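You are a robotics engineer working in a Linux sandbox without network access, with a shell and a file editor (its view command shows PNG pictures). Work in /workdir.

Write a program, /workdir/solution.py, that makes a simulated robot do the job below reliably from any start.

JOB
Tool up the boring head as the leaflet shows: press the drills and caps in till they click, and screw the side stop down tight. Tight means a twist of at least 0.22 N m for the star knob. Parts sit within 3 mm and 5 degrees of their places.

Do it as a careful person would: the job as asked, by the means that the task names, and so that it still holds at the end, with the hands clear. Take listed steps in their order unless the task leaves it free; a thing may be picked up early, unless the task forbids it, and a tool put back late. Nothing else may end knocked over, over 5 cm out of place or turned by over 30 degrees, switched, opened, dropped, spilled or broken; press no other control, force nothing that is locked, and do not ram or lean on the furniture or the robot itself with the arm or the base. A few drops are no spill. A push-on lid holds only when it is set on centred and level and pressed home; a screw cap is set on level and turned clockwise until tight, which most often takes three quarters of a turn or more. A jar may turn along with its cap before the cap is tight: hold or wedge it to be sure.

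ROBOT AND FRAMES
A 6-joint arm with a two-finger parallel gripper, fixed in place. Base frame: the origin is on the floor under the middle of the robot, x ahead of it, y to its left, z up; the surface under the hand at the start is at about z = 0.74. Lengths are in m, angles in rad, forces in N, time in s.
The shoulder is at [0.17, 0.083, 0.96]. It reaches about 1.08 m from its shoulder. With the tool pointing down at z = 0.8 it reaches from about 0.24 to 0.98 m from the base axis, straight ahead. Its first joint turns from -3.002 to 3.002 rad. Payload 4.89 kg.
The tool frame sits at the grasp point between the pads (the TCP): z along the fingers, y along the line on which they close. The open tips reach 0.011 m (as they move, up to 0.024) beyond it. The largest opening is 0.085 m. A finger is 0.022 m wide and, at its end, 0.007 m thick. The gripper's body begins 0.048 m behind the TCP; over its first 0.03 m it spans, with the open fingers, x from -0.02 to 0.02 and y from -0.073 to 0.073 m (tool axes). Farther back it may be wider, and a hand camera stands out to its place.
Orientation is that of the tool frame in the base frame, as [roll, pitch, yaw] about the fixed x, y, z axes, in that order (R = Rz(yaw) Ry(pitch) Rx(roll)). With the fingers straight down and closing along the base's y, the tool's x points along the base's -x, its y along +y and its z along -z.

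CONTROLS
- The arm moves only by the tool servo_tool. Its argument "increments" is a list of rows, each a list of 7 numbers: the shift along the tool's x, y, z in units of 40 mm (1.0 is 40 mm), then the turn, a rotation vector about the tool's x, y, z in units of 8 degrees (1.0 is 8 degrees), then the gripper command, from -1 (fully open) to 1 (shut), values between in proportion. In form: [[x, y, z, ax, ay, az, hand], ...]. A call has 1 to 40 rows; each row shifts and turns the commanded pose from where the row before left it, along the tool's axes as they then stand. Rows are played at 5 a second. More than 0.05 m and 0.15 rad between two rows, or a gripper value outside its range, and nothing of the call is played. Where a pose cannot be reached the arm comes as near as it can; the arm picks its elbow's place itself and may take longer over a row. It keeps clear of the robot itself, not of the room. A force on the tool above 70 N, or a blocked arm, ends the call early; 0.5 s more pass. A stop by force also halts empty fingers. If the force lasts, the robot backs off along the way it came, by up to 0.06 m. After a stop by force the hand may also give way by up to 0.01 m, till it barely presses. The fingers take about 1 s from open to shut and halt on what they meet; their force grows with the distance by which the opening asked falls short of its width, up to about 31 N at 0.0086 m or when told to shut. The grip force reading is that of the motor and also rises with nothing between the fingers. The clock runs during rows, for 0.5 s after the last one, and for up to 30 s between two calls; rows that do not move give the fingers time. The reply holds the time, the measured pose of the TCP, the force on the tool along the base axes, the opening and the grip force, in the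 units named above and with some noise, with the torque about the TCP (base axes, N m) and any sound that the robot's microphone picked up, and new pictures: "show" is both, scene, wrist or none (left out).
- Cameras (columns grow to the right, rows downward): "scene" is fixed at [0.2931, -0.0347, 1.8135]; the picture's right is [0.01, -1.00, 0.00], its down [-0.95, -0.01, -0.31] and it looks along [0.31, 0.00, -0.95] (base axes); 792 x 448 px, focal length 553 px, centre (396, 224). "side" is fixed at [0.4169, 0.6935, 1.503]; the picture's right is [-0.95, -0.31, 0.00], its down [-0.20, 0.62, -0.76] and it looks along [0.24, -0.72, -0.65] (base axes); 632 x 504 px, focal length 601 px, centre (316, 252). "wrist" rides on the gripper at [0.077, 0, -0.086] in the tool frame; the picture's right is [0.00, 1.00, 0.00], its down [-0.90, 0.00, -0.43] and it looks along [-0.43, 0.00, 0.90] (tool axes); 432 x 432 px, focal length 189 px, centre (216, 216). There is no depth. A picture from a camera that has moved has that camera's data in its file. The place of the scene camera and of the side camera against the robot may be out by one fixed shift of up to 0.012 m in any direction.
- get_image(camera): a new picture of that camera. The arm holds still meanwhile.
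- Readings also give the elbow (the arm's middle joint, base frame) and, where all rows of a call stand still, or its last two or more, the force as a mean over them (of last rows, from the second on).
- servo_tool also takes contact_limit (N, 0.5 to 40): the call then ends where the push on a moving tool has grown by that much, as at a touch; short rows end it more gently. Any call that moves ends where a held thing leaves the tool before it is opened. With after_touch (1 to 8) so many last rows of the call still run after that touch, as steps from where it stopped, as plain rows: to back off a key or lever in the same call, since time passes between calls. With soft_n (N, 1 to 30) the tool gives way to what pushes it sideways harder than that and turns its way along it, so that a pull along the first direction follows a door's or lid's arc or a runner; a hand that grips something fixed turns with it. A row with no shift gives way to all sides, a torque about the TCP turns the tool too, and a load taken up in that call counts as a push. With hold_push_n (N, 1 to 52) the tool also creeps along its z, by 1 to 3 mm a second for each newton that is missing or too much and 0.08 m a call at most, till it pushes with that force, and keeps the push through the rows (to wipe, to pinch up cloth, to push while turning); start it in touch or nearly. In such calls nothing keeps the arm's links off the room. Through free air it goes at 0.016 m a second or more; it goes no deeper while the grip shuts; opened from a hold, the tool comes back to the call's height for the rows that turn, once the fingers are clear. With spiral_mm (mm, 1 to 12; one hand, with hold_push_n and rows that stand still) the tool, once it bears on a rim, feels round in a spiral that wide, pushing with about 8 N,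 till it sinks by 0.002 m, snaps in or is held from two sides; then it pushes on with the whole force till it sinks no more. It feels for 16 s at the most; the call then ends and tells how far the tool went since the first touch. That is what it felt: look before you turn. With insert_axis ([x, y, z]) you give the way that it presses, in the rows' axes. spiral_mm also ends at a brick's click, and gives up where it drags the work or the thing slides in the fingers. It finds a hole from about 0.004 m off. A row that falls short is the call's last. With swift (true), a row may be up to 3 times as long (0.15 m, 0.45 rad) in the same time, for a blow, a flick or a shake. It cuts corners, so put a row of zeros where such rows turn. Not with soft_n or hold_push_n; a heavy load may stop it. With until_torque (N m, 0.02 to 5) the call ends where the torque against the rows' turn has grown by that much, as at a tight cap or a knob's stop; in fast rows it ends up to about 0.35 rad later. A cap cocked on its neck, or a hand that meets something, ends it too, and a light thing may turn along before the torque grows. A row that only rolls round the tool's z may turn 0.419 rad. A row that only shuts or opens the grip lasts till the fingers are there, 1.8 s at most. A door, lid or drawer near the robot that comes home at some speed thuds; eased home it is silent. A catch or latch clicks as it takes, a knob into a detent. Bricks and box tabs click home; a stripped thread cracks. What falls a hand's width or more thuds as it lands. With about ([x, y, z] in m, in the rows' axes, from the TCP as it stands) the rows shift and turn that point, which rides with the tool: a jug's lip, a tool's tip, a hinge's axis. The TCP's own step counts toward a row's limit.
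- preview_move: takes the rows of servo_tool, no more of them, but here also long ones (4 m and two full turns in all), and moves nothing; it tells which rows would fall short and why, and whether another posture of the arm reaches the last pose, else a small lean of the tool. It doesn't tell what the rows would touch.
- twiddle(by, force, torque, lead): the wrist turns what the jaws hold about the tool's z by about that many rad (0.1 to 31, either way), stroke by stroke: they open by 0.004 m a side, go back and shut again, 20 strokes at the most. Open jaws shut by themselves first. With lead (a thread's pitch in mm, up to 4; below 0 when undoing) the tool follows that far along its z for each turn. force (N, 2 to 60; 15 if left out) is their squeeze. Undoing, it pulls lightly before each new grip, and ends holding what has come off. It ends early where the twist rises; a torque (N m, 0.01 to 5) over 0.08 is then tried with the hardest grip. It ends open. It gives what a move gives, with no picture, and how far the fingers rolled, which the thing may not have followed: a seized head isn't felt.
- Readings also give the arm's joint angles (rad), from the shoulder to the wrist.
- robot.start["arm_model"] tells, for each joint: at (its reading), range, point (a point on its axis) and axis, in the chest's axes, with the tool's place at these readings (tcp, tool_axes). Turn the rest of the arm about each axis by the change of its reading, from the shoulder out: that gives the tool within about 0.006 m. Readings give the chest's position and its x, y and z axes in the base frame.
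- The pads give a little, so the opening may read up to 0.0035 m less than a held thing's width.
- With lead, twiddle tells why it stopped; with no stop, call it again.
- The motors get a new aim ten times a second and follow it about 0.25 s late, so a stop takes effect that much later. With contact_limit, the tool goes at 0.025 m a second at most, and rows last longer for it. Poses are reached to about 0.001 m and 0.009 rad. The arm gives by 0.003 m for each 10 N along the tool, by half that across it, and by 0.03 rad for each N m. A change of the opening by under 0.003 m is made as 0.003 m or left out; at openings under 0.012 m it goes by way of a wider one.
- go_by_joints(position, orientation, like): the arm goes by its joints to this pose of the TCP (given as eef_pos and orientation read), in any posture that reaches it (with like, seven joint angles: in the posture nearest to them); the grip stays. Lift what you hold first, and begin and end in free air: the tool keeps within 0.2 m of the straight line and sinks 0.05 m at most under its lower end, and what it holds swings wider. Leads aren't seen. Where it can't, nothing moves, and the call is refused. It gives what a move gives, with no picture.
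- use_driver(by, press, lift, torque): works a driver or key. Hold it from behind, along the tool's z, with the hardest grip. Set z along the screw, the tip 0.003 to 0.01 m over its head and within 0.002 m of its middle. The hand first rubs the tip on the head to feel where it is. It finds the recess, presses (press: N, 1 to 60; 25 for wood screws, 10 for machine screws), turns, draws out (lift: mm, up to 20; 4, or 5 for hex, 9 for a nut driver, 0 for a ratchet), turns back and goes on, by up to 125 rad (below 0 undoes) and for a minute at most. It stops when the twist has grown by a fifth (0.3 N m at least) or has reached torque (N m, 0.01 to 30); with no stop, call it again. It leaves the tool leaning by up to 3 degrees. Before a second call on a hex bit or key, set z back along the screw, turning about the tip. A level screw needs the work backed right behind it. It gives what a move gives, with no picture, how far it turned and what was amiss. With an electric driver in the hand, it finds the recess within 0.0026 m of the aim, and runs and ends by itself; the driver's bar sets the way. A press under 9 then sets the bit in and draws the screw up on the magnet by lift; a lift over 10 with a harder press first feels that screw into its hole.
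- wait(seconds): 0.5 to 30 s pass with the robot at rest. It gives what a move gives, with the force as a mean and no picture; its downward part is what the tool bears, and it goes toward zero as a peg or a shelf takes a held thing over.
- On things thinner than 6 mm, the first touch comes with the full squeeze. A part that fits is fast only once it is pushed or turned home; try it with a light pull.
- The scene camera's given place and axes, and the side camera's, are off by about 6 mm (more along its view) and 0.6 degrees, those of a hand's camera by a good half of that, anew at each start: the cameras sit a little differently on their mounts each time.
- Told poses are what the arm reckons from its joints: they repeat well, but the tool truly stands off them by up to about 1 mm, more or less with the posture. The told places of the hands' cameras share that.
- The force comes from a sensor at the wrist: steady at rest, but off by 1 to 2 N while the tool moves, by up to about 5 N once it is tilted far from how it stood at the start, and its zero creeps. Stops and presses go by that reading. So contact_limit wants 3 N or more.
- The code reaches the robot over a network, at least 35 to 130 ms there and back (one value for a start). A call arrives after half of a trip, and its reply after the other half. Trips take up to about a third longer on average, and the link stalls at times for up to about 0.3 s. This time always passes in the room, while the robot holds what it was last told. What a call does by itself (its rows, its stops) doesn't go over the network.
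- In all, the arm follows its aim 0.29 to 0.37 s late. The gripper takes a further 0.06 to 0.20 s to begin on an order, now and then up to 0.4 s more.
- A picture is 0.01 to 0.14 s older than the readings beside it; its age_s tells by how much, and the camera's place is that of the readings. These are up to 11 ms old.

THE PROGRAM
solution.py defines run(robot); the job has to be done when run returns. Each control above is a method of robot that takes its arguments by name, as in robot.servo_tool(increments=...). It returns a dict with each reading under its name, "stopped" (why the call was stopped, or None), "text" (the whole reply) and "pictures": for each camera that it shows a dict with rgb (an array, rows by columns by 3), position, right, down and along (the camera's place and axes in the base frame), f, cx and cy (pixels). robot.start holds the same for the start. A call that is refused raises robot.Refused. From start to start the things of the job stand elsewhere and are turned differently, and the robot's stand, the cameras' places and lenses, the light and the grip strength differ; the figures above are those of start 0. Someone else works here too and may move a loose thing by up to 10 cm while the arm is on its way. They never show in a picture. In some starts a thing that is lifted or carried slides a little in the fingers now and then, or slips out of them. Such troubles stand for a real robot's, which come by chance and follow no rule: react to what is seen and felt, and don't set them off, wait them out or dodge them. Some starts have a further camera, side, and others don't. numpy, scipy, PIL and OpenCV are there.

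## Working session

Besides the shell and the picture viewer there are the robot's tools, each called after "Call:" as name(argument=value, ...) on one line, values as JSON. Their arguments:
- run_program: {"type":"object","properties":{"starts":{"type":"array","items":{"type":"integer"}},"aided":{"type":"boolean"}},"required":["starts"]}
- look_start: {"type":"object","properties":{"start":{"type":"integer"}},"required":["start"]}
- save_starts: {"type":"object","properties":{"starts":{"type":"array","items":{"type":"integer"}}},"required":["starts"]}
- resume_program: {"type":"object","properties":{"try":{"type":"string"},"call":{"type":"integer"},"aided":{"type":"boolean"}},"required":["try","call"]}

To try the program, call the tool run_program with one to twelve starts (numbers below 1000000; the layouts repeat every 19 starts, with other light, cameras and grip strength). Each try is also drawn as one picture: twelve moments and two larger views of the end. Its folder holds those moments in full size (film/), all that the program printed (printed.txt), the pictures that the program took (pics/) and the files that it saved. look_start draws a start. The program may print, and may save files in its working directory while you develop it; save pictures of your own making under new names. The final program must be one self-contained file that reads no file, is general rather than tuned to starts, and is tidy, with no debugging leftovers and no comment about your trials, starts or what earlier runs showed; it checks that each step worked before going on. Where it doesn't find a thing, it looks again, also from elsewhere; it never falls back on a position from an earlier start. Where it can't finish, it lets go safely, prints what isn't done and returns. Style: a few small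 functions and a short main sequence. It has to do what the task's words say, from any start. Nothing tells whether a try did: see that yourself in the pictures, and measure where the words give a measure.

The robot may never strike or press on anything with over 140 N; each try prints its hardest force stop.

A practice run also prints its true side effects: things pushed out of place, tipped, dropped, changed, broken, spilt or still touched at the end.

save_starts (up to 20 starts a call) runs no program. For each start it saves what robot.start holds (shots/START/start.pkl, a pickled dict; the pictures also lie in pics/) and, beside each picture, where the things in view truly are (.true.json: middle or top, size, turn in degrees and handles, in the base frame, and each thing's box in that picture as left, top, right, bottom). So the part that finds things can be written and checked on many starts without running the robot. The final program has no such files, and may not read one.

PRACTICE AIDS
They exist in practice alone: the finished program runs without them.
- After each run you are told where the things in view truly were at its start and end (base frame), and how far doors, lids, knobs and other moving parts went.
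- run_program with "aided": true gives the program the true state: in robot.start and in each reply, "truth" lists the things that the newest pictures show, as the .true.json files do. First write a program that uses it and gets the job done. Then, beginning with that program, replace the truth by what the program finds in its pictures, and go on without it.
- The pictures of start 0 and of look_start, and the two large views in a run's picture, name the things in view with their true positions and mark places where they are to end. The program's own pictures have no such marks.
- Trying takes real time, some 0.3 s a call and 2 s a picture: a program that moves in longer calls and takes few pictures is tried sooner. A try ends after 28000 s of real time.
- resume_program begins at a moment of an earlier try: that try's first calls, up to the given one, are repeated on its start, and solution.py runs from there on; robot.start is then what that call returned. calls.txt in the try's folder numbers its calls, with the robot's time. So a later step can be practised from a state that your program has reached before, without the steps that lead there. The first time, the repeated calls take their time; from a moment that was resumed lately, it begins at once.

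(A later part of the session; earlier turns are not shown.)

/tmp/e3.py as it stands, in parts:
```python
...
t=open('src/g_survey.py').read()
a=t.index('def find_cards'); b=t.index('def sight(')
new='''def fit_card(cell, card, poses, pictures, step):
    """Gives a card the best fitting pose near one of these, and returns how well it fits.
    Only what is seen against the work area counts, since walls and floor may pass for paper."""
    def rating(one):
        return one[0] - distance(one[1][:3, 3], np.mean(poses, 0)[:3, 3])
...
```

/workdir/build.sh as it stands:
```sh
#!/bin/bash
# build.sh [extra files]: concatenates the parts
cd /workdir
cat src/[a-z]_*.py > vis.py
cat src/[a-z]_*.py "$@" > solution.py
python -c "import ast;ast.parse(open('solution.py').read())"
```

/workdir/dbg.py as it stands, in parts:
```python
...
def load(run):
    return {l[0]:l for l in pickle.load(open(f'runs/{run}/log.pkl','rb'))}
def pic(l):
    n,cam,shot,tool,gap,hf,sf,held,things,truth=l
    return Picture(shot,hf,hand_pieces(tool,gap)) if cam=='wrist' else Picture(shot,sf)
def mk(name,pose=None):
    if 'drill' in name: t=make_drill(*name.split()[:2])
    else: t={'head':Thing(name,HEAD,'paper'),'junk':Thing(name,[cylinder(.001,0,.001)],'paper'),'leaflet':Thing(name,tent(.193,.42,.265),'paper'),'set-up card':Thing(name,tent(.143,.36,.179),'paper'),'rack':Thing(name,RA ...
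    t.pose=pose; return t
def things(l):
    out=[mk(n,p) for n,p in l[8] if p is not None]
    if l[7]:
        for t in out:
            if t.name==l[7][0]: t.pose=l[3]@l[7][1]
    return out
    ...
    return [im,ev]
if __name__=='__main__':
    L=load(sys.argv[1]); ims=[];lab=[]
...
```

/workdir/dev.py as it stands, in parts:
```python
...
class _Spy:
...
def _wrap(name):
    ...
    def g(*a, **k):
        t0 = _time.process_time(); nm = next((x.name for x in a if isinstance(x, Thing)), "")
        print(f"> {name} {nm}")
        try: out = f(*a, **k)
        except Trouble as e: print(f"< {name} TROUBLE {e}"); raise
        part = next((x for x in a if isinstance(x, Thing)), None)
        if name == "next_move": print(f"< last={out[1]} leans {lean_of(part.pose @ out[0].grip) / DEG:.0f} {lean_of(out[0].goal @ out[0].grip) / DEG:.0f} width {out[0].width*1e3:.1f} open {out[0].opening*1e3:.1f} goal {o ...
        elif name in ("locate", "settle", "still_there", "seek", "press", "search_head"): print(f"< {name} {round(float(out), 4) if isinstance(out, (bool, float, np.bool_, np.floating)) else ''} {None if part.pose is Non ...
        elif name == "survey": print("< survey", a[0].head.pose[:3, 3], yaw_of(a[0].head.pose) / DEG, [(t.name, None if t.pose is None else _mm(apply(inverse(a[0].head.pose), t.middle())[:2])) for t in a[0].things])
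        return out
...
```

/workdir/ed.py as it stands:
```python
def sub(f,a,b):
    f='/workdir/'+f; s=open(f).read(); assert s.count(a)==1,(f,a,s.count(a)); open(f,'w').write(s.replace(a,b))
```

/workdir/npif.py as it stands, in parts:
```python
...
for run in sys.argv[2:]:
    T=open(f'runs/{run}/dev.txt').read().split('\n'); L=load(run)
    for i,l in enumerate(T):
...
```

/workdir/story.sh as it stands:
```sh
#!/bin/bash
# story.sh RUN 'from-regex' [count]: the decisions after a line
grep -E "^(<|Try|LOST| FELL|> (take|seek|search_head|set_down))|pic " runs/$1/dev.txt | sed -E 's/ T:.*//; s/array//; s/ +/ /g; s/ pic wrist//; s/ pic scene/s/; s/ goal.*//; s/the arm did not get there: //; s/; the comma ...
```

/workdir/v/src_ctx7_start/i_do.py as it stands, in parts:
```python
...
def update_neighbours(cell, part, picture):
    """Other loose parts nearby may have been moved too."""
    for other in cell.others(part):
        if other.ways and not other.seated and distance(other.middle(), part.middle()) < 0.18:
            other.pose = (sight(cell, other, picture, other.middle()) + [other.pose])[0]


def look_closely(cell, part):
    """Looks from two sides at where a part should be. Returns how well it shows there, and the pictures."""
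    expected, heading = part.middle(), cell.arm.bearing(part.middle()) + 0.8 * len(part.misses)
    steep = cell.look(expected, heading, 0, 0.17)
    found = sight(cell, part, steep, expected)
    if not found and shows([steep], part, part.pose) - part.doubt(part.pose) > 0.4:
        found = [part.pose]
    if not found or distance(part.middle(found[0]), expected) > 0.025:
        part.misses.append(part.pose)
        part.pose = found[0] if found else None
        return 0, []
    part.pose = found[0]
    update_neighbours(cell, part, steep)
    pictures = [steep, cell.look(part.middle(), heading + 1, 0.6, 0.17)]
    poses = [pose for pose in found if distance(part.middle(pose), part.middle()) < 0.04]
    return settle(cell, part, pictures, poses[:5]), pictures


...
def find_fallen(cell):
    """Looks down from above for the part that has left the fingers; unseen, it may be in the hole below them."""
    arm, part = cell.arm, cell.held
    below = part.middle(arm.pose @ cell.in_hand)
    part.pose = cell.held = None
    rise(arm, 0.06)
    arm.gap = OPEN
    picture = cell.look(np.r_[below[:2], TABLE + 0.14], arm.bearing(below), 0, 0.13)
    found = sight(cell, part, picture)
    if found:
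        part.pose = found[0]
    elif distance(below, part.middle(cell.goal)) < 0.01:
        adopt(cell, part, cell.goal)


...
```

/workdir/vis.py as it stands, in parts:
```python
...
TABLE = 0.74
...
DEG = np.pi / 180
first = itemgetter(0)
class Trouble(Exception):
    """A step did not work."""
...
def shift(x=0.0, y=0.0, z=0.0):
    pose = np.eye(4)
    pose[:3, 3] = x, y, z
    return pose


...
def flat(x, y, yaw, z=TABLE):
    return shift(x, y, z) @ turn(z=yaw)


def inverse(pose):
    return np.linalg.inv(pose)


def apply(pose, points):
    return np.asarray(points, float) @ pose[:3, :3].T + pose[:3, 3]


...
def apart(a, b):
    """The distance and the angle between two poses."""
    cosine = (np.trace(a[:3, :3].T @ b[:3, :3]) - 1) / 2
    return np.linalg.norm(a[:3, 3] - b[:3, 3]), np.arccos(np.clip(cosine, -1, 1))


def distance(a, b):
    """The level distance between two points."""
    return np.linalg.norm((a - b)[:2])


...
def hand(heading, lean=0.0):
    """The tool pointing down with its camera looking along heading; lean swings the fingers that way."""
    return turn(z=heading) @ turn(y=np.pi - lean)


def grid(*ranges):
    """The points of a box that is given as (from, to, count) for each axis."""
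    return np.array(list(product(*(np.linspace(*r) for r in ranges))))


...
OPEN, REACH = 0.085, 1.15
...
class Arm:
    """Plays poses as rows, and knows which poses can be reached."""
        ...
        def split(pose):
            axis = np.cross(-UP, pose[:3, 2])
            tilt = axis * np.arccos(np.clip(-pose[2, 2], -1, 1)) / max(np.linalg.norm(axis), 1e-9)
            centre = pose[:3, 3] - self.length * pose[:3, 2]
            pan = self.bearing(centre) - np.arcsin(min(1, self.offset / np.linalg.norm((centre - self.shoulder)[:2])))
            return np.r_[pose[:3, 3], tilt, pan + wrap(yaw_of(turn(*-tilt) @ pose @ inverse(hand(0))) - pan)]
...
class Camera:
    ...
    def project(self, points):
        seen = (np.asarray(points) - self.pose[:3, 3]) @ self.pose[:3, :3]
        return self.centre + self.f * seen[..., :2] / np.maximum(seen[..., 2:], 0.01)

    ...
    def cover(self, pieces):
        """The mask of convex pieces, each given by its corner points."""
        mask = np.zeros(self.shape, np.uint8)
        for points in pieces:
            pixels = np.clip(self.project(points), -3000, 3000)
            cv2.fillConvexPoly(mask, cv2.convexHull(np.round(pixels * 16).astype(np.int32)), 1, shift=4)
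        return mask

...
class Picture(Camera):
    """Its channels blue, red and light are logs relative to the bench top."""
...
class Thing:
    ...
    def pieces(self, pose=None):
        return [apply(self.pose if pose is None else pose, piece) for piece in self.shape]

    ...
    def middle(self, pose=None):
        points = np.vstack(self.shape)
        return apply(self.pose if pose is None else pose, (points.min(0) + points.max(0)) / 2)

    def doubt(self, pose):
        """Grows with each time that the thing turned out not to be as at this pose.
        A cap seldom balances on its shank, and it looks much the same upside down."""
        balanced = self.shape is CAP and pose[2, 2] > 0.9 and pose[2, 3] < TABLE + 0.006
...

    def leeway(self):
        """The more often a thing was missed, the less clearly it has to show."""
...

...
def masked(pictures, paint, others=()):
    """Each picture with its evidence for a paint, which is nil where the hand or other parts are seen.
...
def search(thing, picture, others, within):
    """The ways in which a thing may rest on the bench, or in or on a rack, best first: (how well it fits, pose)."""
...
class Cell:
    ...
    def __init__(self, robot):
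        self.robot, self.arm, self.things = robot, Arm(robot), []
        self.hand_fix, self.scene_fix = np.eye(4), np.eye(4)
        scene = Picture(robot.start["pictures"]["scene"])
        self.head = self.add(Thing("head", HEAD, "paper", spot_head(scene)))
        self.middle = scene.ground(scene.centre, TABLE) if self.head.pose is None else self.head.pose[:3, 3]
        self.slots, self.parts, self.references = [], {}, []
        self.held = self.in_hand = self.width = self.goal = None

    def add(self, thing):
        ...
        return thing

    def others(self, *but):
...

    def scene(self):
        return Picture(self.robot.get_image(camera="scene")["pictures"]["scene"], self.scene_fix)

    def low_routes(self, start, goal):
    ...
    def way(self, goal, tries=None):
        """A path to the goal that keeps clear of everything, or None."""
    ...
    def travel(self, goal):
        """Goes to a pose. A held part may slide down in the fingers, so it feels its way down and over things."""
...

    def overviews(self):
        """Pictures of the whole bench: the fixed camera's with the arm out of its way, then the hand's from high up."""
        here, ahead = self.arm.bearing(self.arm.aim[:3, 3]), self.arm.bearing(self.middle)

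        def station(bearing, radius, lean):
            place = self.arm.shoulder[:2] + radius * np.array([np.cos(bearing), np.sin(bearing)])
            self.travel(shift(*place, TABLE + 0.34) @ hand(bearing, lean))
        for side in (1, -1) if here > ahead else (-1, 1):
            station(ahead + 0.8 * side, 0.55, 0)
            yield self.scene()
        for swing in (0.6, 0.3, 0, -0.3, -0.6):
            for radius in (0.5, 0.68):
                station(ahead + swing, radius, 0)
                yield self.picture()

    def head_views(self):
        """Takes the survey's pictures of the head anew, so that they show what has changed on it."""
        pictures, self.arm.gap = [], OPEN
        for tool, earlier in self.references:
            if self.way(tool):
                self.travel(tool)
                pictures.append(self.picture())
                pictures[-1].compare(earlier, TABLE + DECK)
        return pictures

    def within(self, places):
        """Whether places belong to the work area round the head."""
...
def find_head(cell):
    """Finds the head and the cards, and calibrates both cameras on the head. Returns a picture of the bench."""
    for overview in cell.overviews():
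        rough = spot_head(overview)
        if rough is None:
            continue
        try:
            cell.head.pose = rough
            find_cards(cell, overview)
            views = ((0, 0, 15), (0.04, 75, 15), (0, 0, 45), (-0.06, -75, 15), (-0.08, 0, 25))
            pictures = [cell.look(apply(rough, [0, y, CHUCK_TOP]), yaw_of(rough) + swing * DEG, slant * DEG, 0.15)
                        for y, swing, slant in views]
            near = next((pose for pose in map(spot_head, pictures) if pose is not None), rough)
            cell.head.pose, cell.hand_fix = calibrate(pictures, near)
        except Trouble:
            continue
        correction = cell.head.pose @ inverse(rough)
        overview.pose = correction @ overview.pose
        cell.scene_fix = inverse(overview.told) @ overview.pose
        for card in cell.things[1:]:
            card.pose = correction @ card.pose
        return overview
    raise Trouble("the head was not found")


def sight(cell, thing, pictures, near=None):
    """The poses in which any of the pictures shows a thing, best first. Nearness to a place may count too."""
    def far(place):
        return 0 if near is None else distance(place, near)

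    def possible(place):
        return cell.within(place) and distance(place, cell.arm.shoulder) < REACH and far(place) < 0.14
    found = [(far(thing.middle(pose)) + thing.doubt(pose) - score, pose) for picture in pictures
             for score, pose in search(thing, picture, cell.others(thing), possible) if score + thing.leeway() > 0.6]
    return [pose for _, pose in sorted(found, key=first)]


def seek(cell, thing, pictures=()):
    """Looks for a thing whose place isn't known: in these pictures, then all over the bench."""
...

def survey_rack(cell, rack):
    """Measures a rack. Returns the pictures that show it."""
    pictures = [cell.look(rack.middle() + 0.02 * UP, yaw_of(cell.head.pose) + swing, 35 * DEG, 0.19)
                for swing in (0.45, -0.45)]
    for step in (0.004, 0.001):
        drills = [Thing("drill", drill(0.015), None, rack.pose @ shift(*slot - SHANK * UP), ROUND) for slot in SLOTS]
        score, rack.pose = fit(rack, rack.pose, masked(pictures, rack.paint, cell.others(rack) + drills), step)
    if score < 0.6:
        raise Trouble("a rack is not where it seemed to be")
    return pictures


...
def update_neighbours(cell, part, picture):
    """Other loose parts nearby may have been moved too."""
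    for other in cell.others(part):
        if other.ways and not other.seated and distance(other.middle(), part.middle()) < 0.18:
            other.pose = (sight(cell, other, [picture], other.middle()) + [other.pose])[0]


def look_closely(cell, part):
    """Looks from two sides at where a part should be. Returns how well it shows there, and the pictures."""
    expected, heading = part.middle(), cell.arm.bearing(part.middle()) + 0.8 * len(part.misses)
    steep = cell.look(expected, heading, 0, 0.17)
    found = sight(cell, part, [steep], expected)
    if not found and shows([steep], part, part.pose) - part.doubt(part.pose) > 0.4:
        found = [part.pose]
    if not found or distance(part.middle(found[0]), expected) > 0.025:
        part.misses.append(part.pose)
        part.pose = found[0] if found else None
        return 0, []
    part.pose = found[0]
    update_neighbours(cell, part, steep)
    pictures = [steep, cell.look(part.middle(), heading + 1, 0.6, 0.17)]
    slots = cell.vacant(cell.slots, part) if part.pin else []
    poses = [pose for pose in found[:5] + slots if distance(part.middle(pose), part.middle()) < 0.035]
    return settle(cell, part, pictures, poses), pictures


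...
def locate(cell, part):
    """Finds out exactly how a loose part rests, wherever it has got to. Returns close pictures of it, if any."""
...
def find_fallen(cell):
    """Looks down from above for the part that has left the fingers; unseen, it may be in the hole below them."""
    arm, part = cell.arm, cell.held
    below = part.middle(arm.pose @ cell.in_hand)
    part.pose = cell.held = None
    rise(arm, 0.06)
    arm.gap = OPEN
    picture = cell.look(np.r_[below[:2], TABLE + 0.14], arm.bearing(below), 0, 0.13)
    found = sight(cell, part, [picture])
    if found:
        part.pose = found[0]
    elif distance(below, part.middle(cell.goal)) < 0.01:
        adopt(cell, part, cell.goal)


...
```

```bash
cd /workdir && ./story.sh 033_start203 ' 337 pic' 44 | sed 's/search_head second cap/SH/g; s/seek second cap/SEEK/g' | cut -c1-1200; python - <<'EOF'
from dbg import *
L=load('033_start203')
for n in (179,181,184,194,295):
    if n in L: print(n,[ (np.round(t['centre'],3).tolist(),t['tilt']) for t in L[n][9] or [] if t['name'][-3:]=='cap'])
ims=[L[n][2]['rgb'][:,:,::-1] for n in (181,184)]
s=L[194][2]['rgb'][:,:,::-1].copy(); p=pic(L[194])
for pt in ([0.349,-0.0196,0.75],[0.3702,0.0316,0.75]): cv2.circle(s,tuple(p.project(pt).astype(int).tolist()),10,(0,0,255),1)
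s=cv2.resize(s,(int(s.shape[1]*432/s.shape[0]),432))
cv2.imwrite('v/a.png',np.hstack(ims+[s]))
EOF
```

```text
181 [([0.834, 0.056, 0.75], 90), ([0.775, 0.176, 0.817], 0)]
184 [([0.831, 0.045, 0.75], 90), ([0.775, 0.176, 0.817], 0)]
194 [([0.831, 0.045, 0.75], 90), ([0.775, 0.176, 0.817], 0)]
295 [([0.831, 0.045, 0.75], 90), ([0.775, 0.176, 0.817], 0)]
```

View /workdir/v/a.png

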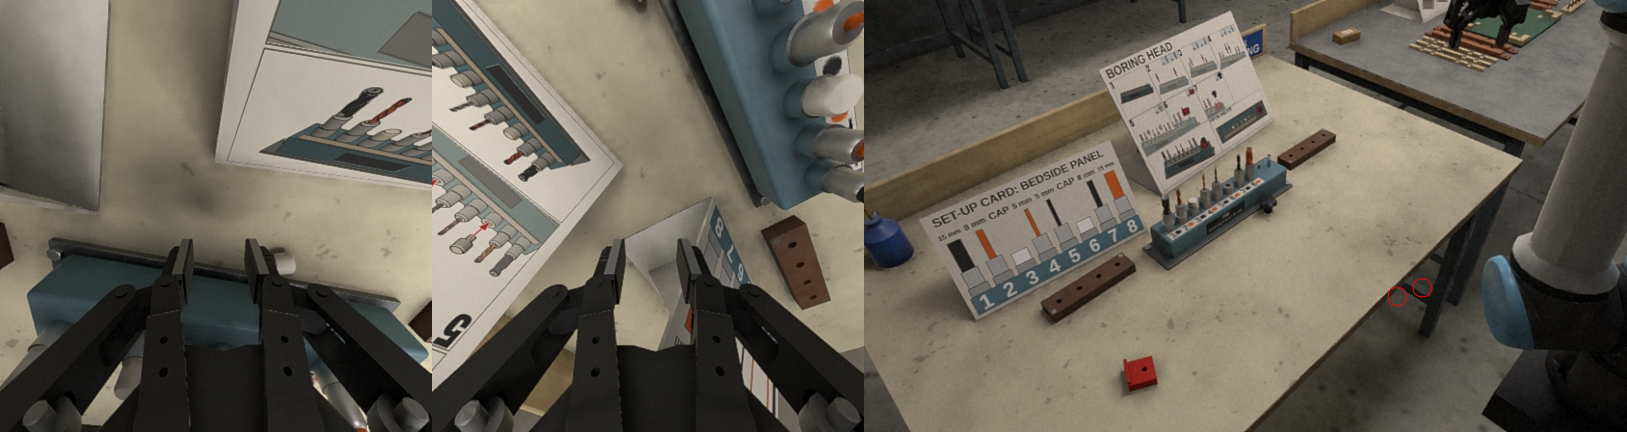

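```bash
cd /workdir && cat > t_seek.py <<'EOF'
# scores of true and false sightings in the pictures that seek took
from dbg import *
import glob,re,os
from multiprocessing import Pool
def one(run):
    t=open(f'runs/{run}/dev.txt').read(); t=t[t.index('< survey'):] if '< survey' in t else ''
    jobs=[(m.group(1),int(n)) for m in re.finditer(r'> seek (.*)\n((?:  .*\n)*)',t) for n in re.findall(r'  (\d+) pic',m.group(2))]
    if not jobs: return []
    L=load(run); out=[]; seen=set()
    for name,n in jobs:
        l=L[n]; key=(name,l[1],tuple(np.round(l[3][:2,3],1)))
        if key in seen: continue
        seen.add(key); T=things(l); head=T[0]; th=mk(name)
        ok=lambda p:(np.abs(apply(inverse(head.pose),p)[:2]-[0,-0.03])<[0.45,0.65]).all() and distance(p,np.array([0.06,0,0]))<1.15
        F=search(th,pic(l),[t for t in T if t.name!=name],ok)
        tr=[x['centre'] for x in l[9] or [] if x['name']==name or name[-3:]==x['name'][-3:]=='cap']
        true=[s for s,p in F if any(distance(th.middle(p),c)<0.025 for c in tr)]; false=[(s,p) for s,p in F if not any(distance(th.middle(p),c)<0.025 for c in tr)]
        out.append((run,name,n,l[1],max(true,default=0),false[0][0] if false else 0,false and th.middle(false[0][1])))
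    return out
if __name__=='__main__':
    cv2.setNumThreads(1)
    with Pool(2) as p: Q=sum(p.map(one,[f.split('/')[1] for f in sorted(glob.glob('runs/0[23]*/log.pkl'))],1),[])
    pickle.dump(Q,open('v/seek.pkl','wb'))
    for cam in ('scene','wrist'):
        print(cam,'true',' '.join(f"{q[1].split()[-1][0]}{q[4]:.2f}" for q in sorted(Q,key=lambda q:q[4]) if q[3]==cam and q[4]>0.4))
        print(cam,'false',' '.join(f"{q[0][-3:]}:{q[2]}{q[1].split()[-1][0]}{q[5]:.2f}" for q in sorted(Q,key=lambda q:q[5]) if q[3]==cam and q[5]>0.45))
EOF
OMP_NUM_THREADS=1 python t_seek.py
```

```text
scene true d0.92 d1.01 d1.02 d1.05
scene false t55:211d0.45 203:293c0.46 148:159d0.48 148:161d0.48 t54:131d0.50 t54:159d0.75 203:194c0.80
wrist true 
wrist false 203:339c0.47 203:295c0.52
```

```bash
cd /workdir && cat > /tmp/e7.py <<'EOF'
from ed import sub
t=open('src/f_cell.py').read()
a=t.index('    def overviews(self):'); b=t.index('    def head_views(self):')
t=t[:a]+'''    def station(self, swing, radius):
        """A pose high above everything, swung aside from the middle of the work."""
        bearing = self.arm.bearing(self.middle) + swing
        return flat(*self.arm.shoulder[:2], bearing, TABLE + 0.34) @ shift(radius) @ hand(0)

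    def scene_views(self):
        """The fixed camera's pictures with the arm out of its way, to one side and to the other."""
        for tool in sorted((self.station(swing, 0.55) for swing in (0.8, -0.8)), key=self.far):
            self.travel(tool)
            yield Picture(self.robot.get_image(camera="scene")["pictures"]["scene"])

    def bench_views(self):
        """The hand's pictures of the whole bench, the nearest first."""
        self.arm.gap = OPEN
        for tool in sorted((self.station(*place) for place in grid((-0.6, 0.6, 5), (0.5, 0.82, 3))), key=self.far):
            if self.way(tool, 24):
                self.travel(tool)
                yield self.picture()

'''+t[b:]
open('src/f_cell.py','w').write(t)
sub('src/f_cell.py','''    def scene(self):
        return Picture(self.robot.get_image(camera="scene")["pictures"]["scene"], self.scene_fix)
''','''    def far(self, tool):
        return apart(self.arm.aim, tool)[0]
''')
sub('src/f_cell.py','''        self.robot, self.arm, self.things = robot, Arm(robot), []
        self.hand_fix, self.scene_fix = np.eye(4), np.eye(4)
''','''        self.robot, self.arm, self.things, self.hand_fix = robot, Arm(robot), [], np.eye(4)
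''')
sub('src/g_survey.py','for overview in cell.overviews():','for overview in chain(cell.scene_views(), cell.bench_views()):')
sub('src/g_survey.py','''        overview.pose = correction @ overview.pose
        cell.scene_fix = inverse(overview.told) @ overview.pose
        for card in cell.things[1:]:
            card.pose = correction @ card.pose
''','''        for item in [overview] + cell.things[1:]:
            item.pose = correction @ item.pose
''')
t=open('src/g_survey.py').read()
a=t.index('def sight('); b=t.index('def survey_rack(')
t=t[:a]+'''def sightings(cell, thing, picture, near=None):
    """The poses in which a picture shows a thing: (rating, pose). Nearness to a place may count too."""
    def far(place):
        return 0 if near is None else distance(place, near)

    def possible(place):
        return cell.within(place) and distance(place, cell.arm.shoulder) < REACH and far(place) < 0.14
    return [(score - thing.doubt(pose) - far(thing.middle(pose)), pose)
            for score, pose in search(thing, picture, cell.others(thing), possible) if score + thing.leeway() > 0.6]


def sight(cell, thing, picture, near=None):
    """The poses in which a picture shows a thing, best first."""
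    return [pose for _, pose in sorted(sightings(cell, thing, picture, near), key=first, reverse=True)]


def seek(cell, thing, pictures=()):
    """Looks for a thing whose place isn't known: in these pictures, else all over the bench till it shows clearly."""
    thing.pose = None
    found = [one for picture in pictures for one in sightings(cell, thing, picture)]
    for picture in () if found else cell.bench_views():
        found += [one for one in sightings(cell, thing, picture) if thing.doubt(one[1]) < 0.25]
        if any(rating > 0.75 for rating, _ in found):
            break
    if not found:
        raise Trouble(f"the {thing.name} was not found")
    thing.pose = max(found, key=first)[1]


'''+t[b:]
open('src/g_survey.py','w').write(t)
sub('src/i_do.py','sight(cell, other, [picture], other.middle())','sight(cell, other, picture, other.middle())')
sub('src/i_do.py','sight(cell, part, [steep], expected)','sight(cell, part, steep, expected)')
sub('src/i_do.py','sight(cell, part, [picture])','sight(cell, part, picture)')
sub('dev.py','cell.scene_fix','np.eye(4)')
EOF
python /tmp/e7.py; grep -n "scene_fix\|overviews\|\.scene()" src/*; cat > stress4.py <<'EOF'

# believes each loose part somewhere else, then locates it
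_survey4 = survey
def survey(cell):
    _survey4(cell)
def _lose(cell, part):
    true = part.middle(); part.pose = cell.head.pose @ shift(-0.3, 0.0) @ part.rests[0]
    if part.name == "first cap": cell.parts["second cap"].pose = cell.parts["second cap"].pose
    n = cell.robot.n; locate(cell, part)
    print(f"LOST {part.name}: {distance(true, part.middle())*1e3:.0f} mm from survey, {cell.robot.n - n} calls")
LEAFLET = [(n, _lose) for n in ("first cap", "second cap", "side stop", "star knob")]
EOF
./build.sh dev.py stress4.py; awk 'length>120' vis.py
```

```text
(no output)
```

Call:
run_program(starts=[203,170,173,174,180,182], aided=true)

```text
start 203: the program ran to its end; ended at 273 s after 95 calls; force stops 0; side effects: none; picture: runs/034_start203/film.png
truly, at the start (base frame, m): side stop middle [0.584, 0.459, 0.754], turned -117.0 degrees; thick black drill middle [0.8, 0.394, 0.786], turned -90.0 degrees; medium orange drill middle [0.8, -0.152, 0.786], turned -90.0 degrees; blanking cap middle [0.874, 0.137, 0.75], turned 13.0 degrees; thin orange drill middle [0.8, 0.352, 0.786], turned -90.0 degrees; thin black drill middle [0.8, -0.236, 0.786], turned -90.0 degrees; blanking cap middle [0.865, 0.051, 0.75], turned -121.0 degrees; medium black drill middle [0.8, 0.478, 0.786], turned -90.0 degrees; thick orange drill middle [0.8, -0.194, 0.786], turned -90.0 degrees; star knob middle [0.717, 0.018, 0.756], turned 167.0 degrees
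truly, at the end (base frame, m): side stop middle [0.584, 0.459, 0.754], turned -117.0 degrees; thick black drill middle [0.8, 0.394, 0.786], turned -90.0 degrees; medium orange drill middle [0.8, -0.152, 0.786], turned -90.0 degrees; blanking cap middle [0.874, 0.137, 0.75], turned 13.0 degrees; thin orange drill middle [0.8, 0.352, 0.786], turned -90.0 degrees; thin black drill middle [0.8, -0.236, 0.786], turned -90.0 degrees; blanking cap middle [0.865, 0.051, 0.75], turned -121.0 degrees; medium black drill middle [0.8, 0.478, 0.786], turned -90.0 degrees; thick orange drill middle [0.8, -0.194, 0.786], turned -90.0 degrees; star knob middle [0.717, 0.018, 0.756], turned 167.0 degrees; leaflet middle [1.034, -0.05, 0.873], turned -85.0 degrees
LOST first cap: 2 mm from survey, 19 calls
LOST second cap: 1 mm from survey, 19 calls
LOST side stop: 8 mm from survey, 16 calls
LOST star knob: 4 mm from survey, 10 calls
The head is tooled up.

start 170: the program ran to its end; ended at 272 s after 94 calls; force stops 0; side effects: none; picture: runs/034_start170/film.png
truly, at the start (base frame, m): side stop middle [0.758, 0.076, 0.754], turned 8.0 degrees; thick black drill middle [0.9, 0.394, 0.786], turned -90.0 degrees; medium orange drill middle [0.9, -0.152, 0.786], turned -90.0 degrees; blanking cap middle [0.939, 0.444, 0.75], turned -115.0 degrees; thin orange drill middle [0.9, 0.352, 0.786], turned -90.0 degrees; thin black drill middle [0.9, -0.236, 0.786], turned -90.0 degrees; blanking cap middle [0.994, 0.121, 0.75], turned -11.0 degrees; medium black drill middle [0.9, 0.478, 0.786], turned -90.0 degrees; thick orange drill middle [0.9, -0.194, 0.786], turned -90.0 degrees; star knob middle [0.819, -0.04, 0.756], turned -115.0 degrees
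truly, at the end (base frame, m): side stop middle [0.758, 0.076, 0.754], turned 8.0 degrees; thick black drill middle [0.9, 0.394, 0.786], turned -90.0 degrees; medium orange drill middle [0.9, -0.152, 0.786], turned -90.0 degrees; blanking cap middle [0.939, 0.444, 0.75], turned -115.0 degrees; thin orange drill middle [0.9, 0.352, 0.786], turned -90.0 degrees; thin black drill middle [0.9, -0.236, 0.786], turned -90.0 degrees; blanking cap middle [0.994, 0.121, 0.75], turned -11.0 degrees; medium black drill middle [0.9, 0.478, 0.786], turned -90.0 degrees; thick orange drill middle [0.9, -0.194, 0.786], turned -90.0 degrees; star knob middle [0.819, -0.04, 0.756], turned -115.0 degrees; leaflet middle [1.169, -0.054, 0.873], turned -82.0 degrees
LOST first cap: 0 mm from survey, 19 calls
LOST second cap: 4 mm from survey, 18 calls
LOST side stop: 1 mm from survey, 16 calls
LOST star knob: 6 mm from survey, 10 calls
The head is tooled up.

start 173: the program ran to its end; ended at 248 s after 90 calls; force stops 0; side effects: none; picture: runs/034_start173/film.png
truly, at the start (base frame, m): side stop middle [0.646, 0.045, 0.754], turned -37.0 degrees; thick black drill middle [0.9, 0.294, 0.786], turned -90.0 degrees; medium orange drill middle [0.9, -0.252, 0.786], turned -90.0 degrees; blanking cap middle [0.783, 0.297, 0.75], turned 87.0 degrees; thin orange drill middle [0.9, 0.252, 0.786], turned -90.0 degrees; thin black drill middle [0.9, -0.336, 0.786], turned -90.0 degrees; blanking cap middle [0.819, -0.501, 0.75], turned -3.0 degrees; medium black drill middle [0.9, 0.378, 0.786], turned -90.0 degrees; thick orange drill middle [0.9, -0.294, 0.786], turned -90.0 degrees; star knob middle [0.99, -0.286, 0.756], turned 169.0 degrees
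truly, at the end (base frame, m): side stop middle [0.646, 0.045, 0.754], turned -37.0 degrees; thick black drill middle [0.9, 0.294, 0.786], turned -90.0 degrees; medium orange drill middle [0.9, -0.252, 0.786], turned -90.0 degrees; blanking cap middle [0.783, 0.297, 0.75], turned 87.0 degrees; thin orange drill middle [0.9, 0.252, 0.786], turned -90.0 degrees; thin black drill middle [0.9, -0.336, 0.786], turned -90.0 degrees; blanking cap middle [0.819, -0.501, 0.75], turned -3.0 degrees; medium black drill middle [0.9, 0.378, 0.786], turned -90.0 degrees; thick orange drill middle [0.9, -0.294, 0.786], turned -90.0 degrees; star knob middle [0.986, -0.224, 0.756], turned 171.0 degrees; leaflet middle [1.156, -0.189, 0.873], turned -91.0 degrees
LOST first cap: 2 mm from survey, 16 calls
LOST second cap: 8 mm from survey, 18 calls
LOST side stop: 2 mm from survey, 6 calls
LOST star knob: 66 mm from survey, 19 calls
The head is tooled up.

start 174: the program ran to its end; ended at 281 s after 101 calls; force stops 0; side effects: none; picture: runs/034_start174/film.png
truly, at the start (base frame, m): side stop middle [0.73, 0.318, 0.754], turned -168.0 degrees; thick black drill middle [0.9, 0.394, 0.786], turned -90.0 degrees; medium orange drill middle [0.9, -0.152, 0.786], turned -90.0 degrees; blanking cap middle [0.72, 0.115, 0.75], turned -63.0 degrees; thin orange drill middle [0.9, 0.352, 0.786], turned -90.0 degrees; thin black drill middle [0.9, -0.236, 0.786], turned -90.0 degrees; blanking cap middle [1.0, -0.002, 0.75], turned -80.0 degrees; medium black drill middle [0.9, 0.478, 0.786], turned -90.0 degrees; thick orange drill middle [0.9, -0.194, 0.786], turned -90.0 degrees; star knob middle [1.013, -0.157, 0.756], turned 13.0 degrees
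truly, at the end (base frame, m): side stop middle [0.73, 0.318, 0.754], turned -168.0 degrees; thick black drill middle [0.9, 0.394, 0.786], turned -90.0 degrees; medium orange drill middle [0.9, -0.152, 0.786], turned -90.0 degrees; blanking cap middle [0.72, 0.115, 0.75], turned -63.0 degrees; thin orange drill middle [0.9, 0.352, 0.786], turned -90.0 degrees; thin black drill middle [0.9, -0.236, 0.786], turned -90.0 degrees; blanking cap middle [1.0, -0.002, 0.75], turned -80.0 degrees; medium black drill middle [0.9, 0.478, 0.786], turned -90.0 degrees; thick orange drill middle [0.9, -0.194, 0.786], turned -90.0 degrees; star knob middle [1.013, -0.157, 0.756], turned 13.0 degrees; leaflet middle [1.169, -0.075, 0.873], turned -96.0 degrees
LOST first cap: 2 mm from survey, 19 calls
LOST second cap: 2 mm from survey, 19 calls
LOST side stop: 4 mm from survey, 16 calls
LOST star knob: 8 mm from survey, 16 calls
The head is tooled up.

start 180: the program ran to its end; ended at 215 s after 83 calls; force stops 0; side effects: none; picture: runs/034_start180/film.png
truly, at the start (base frame, m): side stop middle [1.032, 0.3, 0.754], turned -6.0 degrees; thick black drill middle [0.95, 0.244, 0.786], turned -90.0 degrees; medium orange drill middle [0.95, -0.302, 0.786], turned -90.0 degrees; blanking cap middle [0.801, 0.149, 0.75], turned 38.0 degrees; thin orange drill middle [0.95, 0.202, 0.786], turned -90.0 degrees; thin black drill middle [0.95, -0.386, 0.786], turned -90.0 degrees; blanking cap middle [0.841, -0.172, 0.75], turned 27.0 degrees; medium black drill middle [0.95, 0.328, 0.786], turned -90.0 degrees; thick orange drill middle [0.95, -0.344, 0.786], turned -90.0 degrees; star knob middle [0.87, -0.039, 0.756], turned -166.0 degrees
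truly, at the end (base frame, m): side stop middle [1.032, 0.3, 0.754], turned -6.0 degrees; thick black drill middle [0.95, 0.244, 0.786], turned -90.0 degrees; medium orange drill middle [0.95, -0.302, 0.786], turned -90.0 degrees; blanking cap middle [0.801, 0.149, 0.75], turned 38.0 degrees; thin orange drill middle [0.95, 0.202, 0.786], turned -90.0 degrees; thin black drill middle [0.95, -0.386, 0.786], turned -90.0 degrees; blanking cap middle [0.841, -0.172, 0.75], turned 27.0 degrees; medium black drill middle [0.95, 0.328, 0.786], turned -90.0 degrees; thick orange drill middle [0.95, -0.344, 0.786], turned -90.0 degrees; star knob middle [0.87, -0.039, 0.756], turned -166.0 degrees; leaflet middle [1.158, -0.295, 0.873], turned -100.0 degrees; set-up card middle [1.167, 0.199, 0.829], turned -86.0 degrees
LOST first cap: 3 mm from survey, 16 calls
LOST second cap: 2 mm from survey, 10 calls
LOST side stop: 7 mm from survey, 16 calls
LOST star knob: 2 mm from survey, 10 calls
The head is tooled up.

start 182: the program ran to its end; ended at 211 s after 79 calls; force stops 0; side effects: none; picture: runs/034_start182/film.png
truly, at the start (base frame, m): side stop middle [0.562, 0.024, 0.754], turned -7.0 degrees; thick black drill middle [0.8, 0.294, 0.786], turned -90.0 degrees; medium orange drill middle [0.8, -0.252, 0.786], turned -90.0 degrees; blanking cap middle [0.9, 0.42, 0.75], turned 152.0 degrees; thin orange drill middle [0.8, 0.252, 0.786], turned -90.0 degrees; thin black drill middle [0.8, -0.336, 0.786], turned -90.0 degrees; blanking cap middle [0.83, -0.208, 0.75], turned 82.0 degrees; medium black drill middle [0.8, 0.378, 0.786], turned -90.0 degrees; thick orange drill middle [0.8, -0.294, 0.786], turned -90.0 degrees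; star knob middle [0.894, -0.245, 0.756], turned 87.0 degrees
truly, at the end (base frame, m): side stop middle [0.562, 0.024, 0.754], turned -7.0 degrees; thick black drill middle [0.8, 0.294, 0.786], turned -90.0 degrees; medium orange drill middle [0.8, -0.252, 0.786], turned -90.0 degrees; blanking cap middle [0.9, 0.42, 0.75], turned 152.0 degrees; thin orange drill middle [0.8, 0.252, 0.786], turned -90.0 degrees; thin black drill middle [0.8, -0.336, 0.786], turned -90.0 degrees; blanking cap middle [0.83, -0.208, 0.75], turned 82.0 degrees; medium black drill middle [0.8, 0.378, 0.786], turned -90.0 degrees; thick orange drill middle [0.8, -0.294, 0.786], turned -90.0 degrees; star knob middle [0.894, -0.245, 0.756], turned 87.0 degrees; leaflet middle [1.048, -0.154, 0.873], turned -94.0 degrees
LOST first cap: 3 mm from survey, 16 calls
LOST second cap: 0 mm from survey, 10 calls
LOST side stop: 2 mm from survey, 6 calls
LOST star knob: 1 mm from survey, 16 calls
The head is tooled up.
```

```bash
cd /workdir && ./build.sh dev.py; python - <<'EOF'
from dbg import *
L=pickle.load(open('v/survey/033_start281.pkl','rb'))
T=things(L[14]); ims=[]
for p,rgb in ((Picture(L[0][2],L[14][6]),L[0][2]['rgb']),(pic(L[6]),L[6][2]['rgb'])):
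    ev=masked([p],'paper',[T[0],T[2]])[0][1]; g=cv2.cvtColor(((ev+1)*127).astype(np.uint8),cv2.COLOR_GRAY2BGR); im=rgb[:,:,::-1].copy()
    tr=[t for l in L for t in l[9] or [] if t['name']=='leaflet'][0]
    for pose,col in ((T[1].pose,(0,0,255)),(flat(*tr['centre'][:2],(tr['yaw']+90)*DEG),(0,255,0))):
        for x in (g,im): cv2.drawContours(x,cv2.findContours(p.cover(T[1].pieces(pose)),cv2.RETR_LIST,cv2.CHAIN_APPROX_NONE)[0],-1,col,1)
    ims.append(np.vstack([im[:400],g[:400]]))
cv2.imwrite('v/a.png',np.hstack(ims))
EOF
```

```text
(no output)
```

View /workdir/v/a.png

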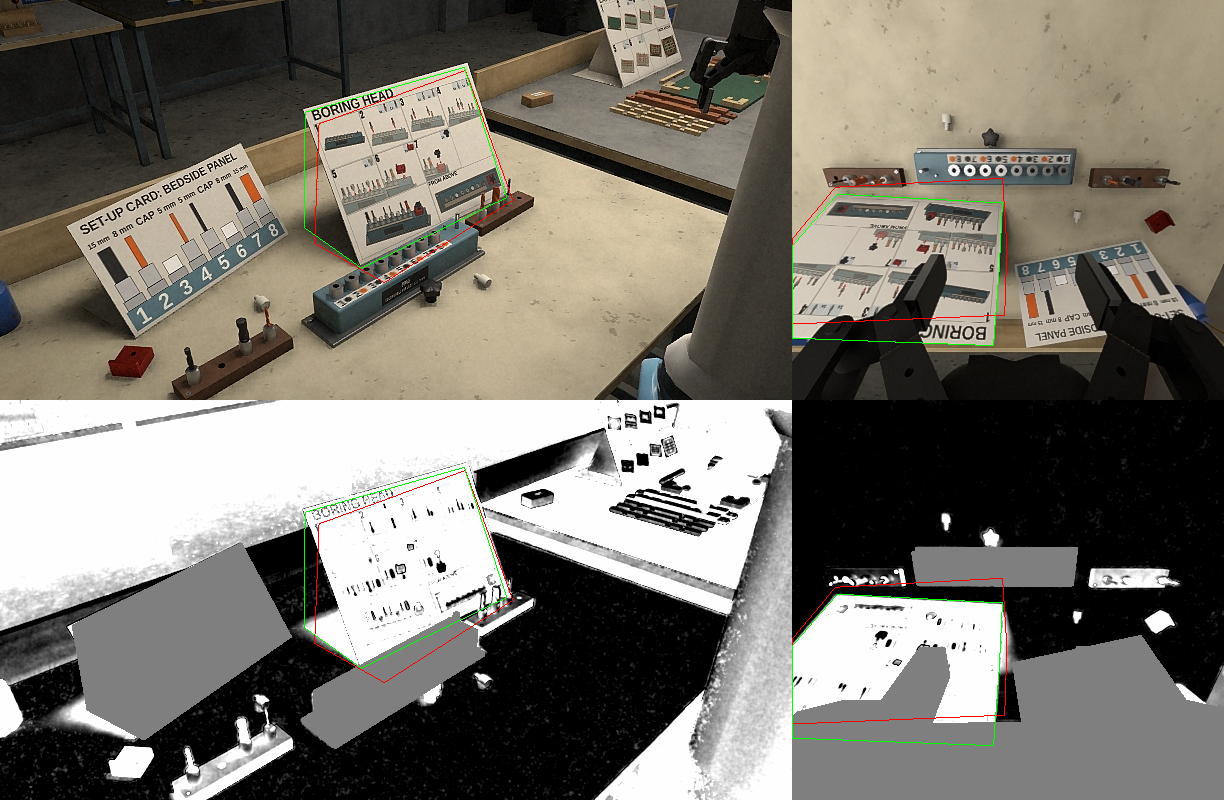

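```bash
cd /workdir && cat build.sh && wc -l src/*
```

```text
#!/bin/bash
# build.sh [extra files]: concatenates the parts
cd /workdir
cat src/[a-z]_*.py > vis.py
cat src/[a-z]_*.py "$@" > solution.py
python -c "import ast;ast.parse(open('solution.py').read())"
   91 src/a_base.py
  149 src/b_arm.py
  118 src/c_pic.py
  248 src/d_things.py
   74 src/e_head.py
  166 src/f_cell.py
  146 src/g_survey.py
  111 src/h_plan.py
  358 src/i_do.py
 1461 total
```

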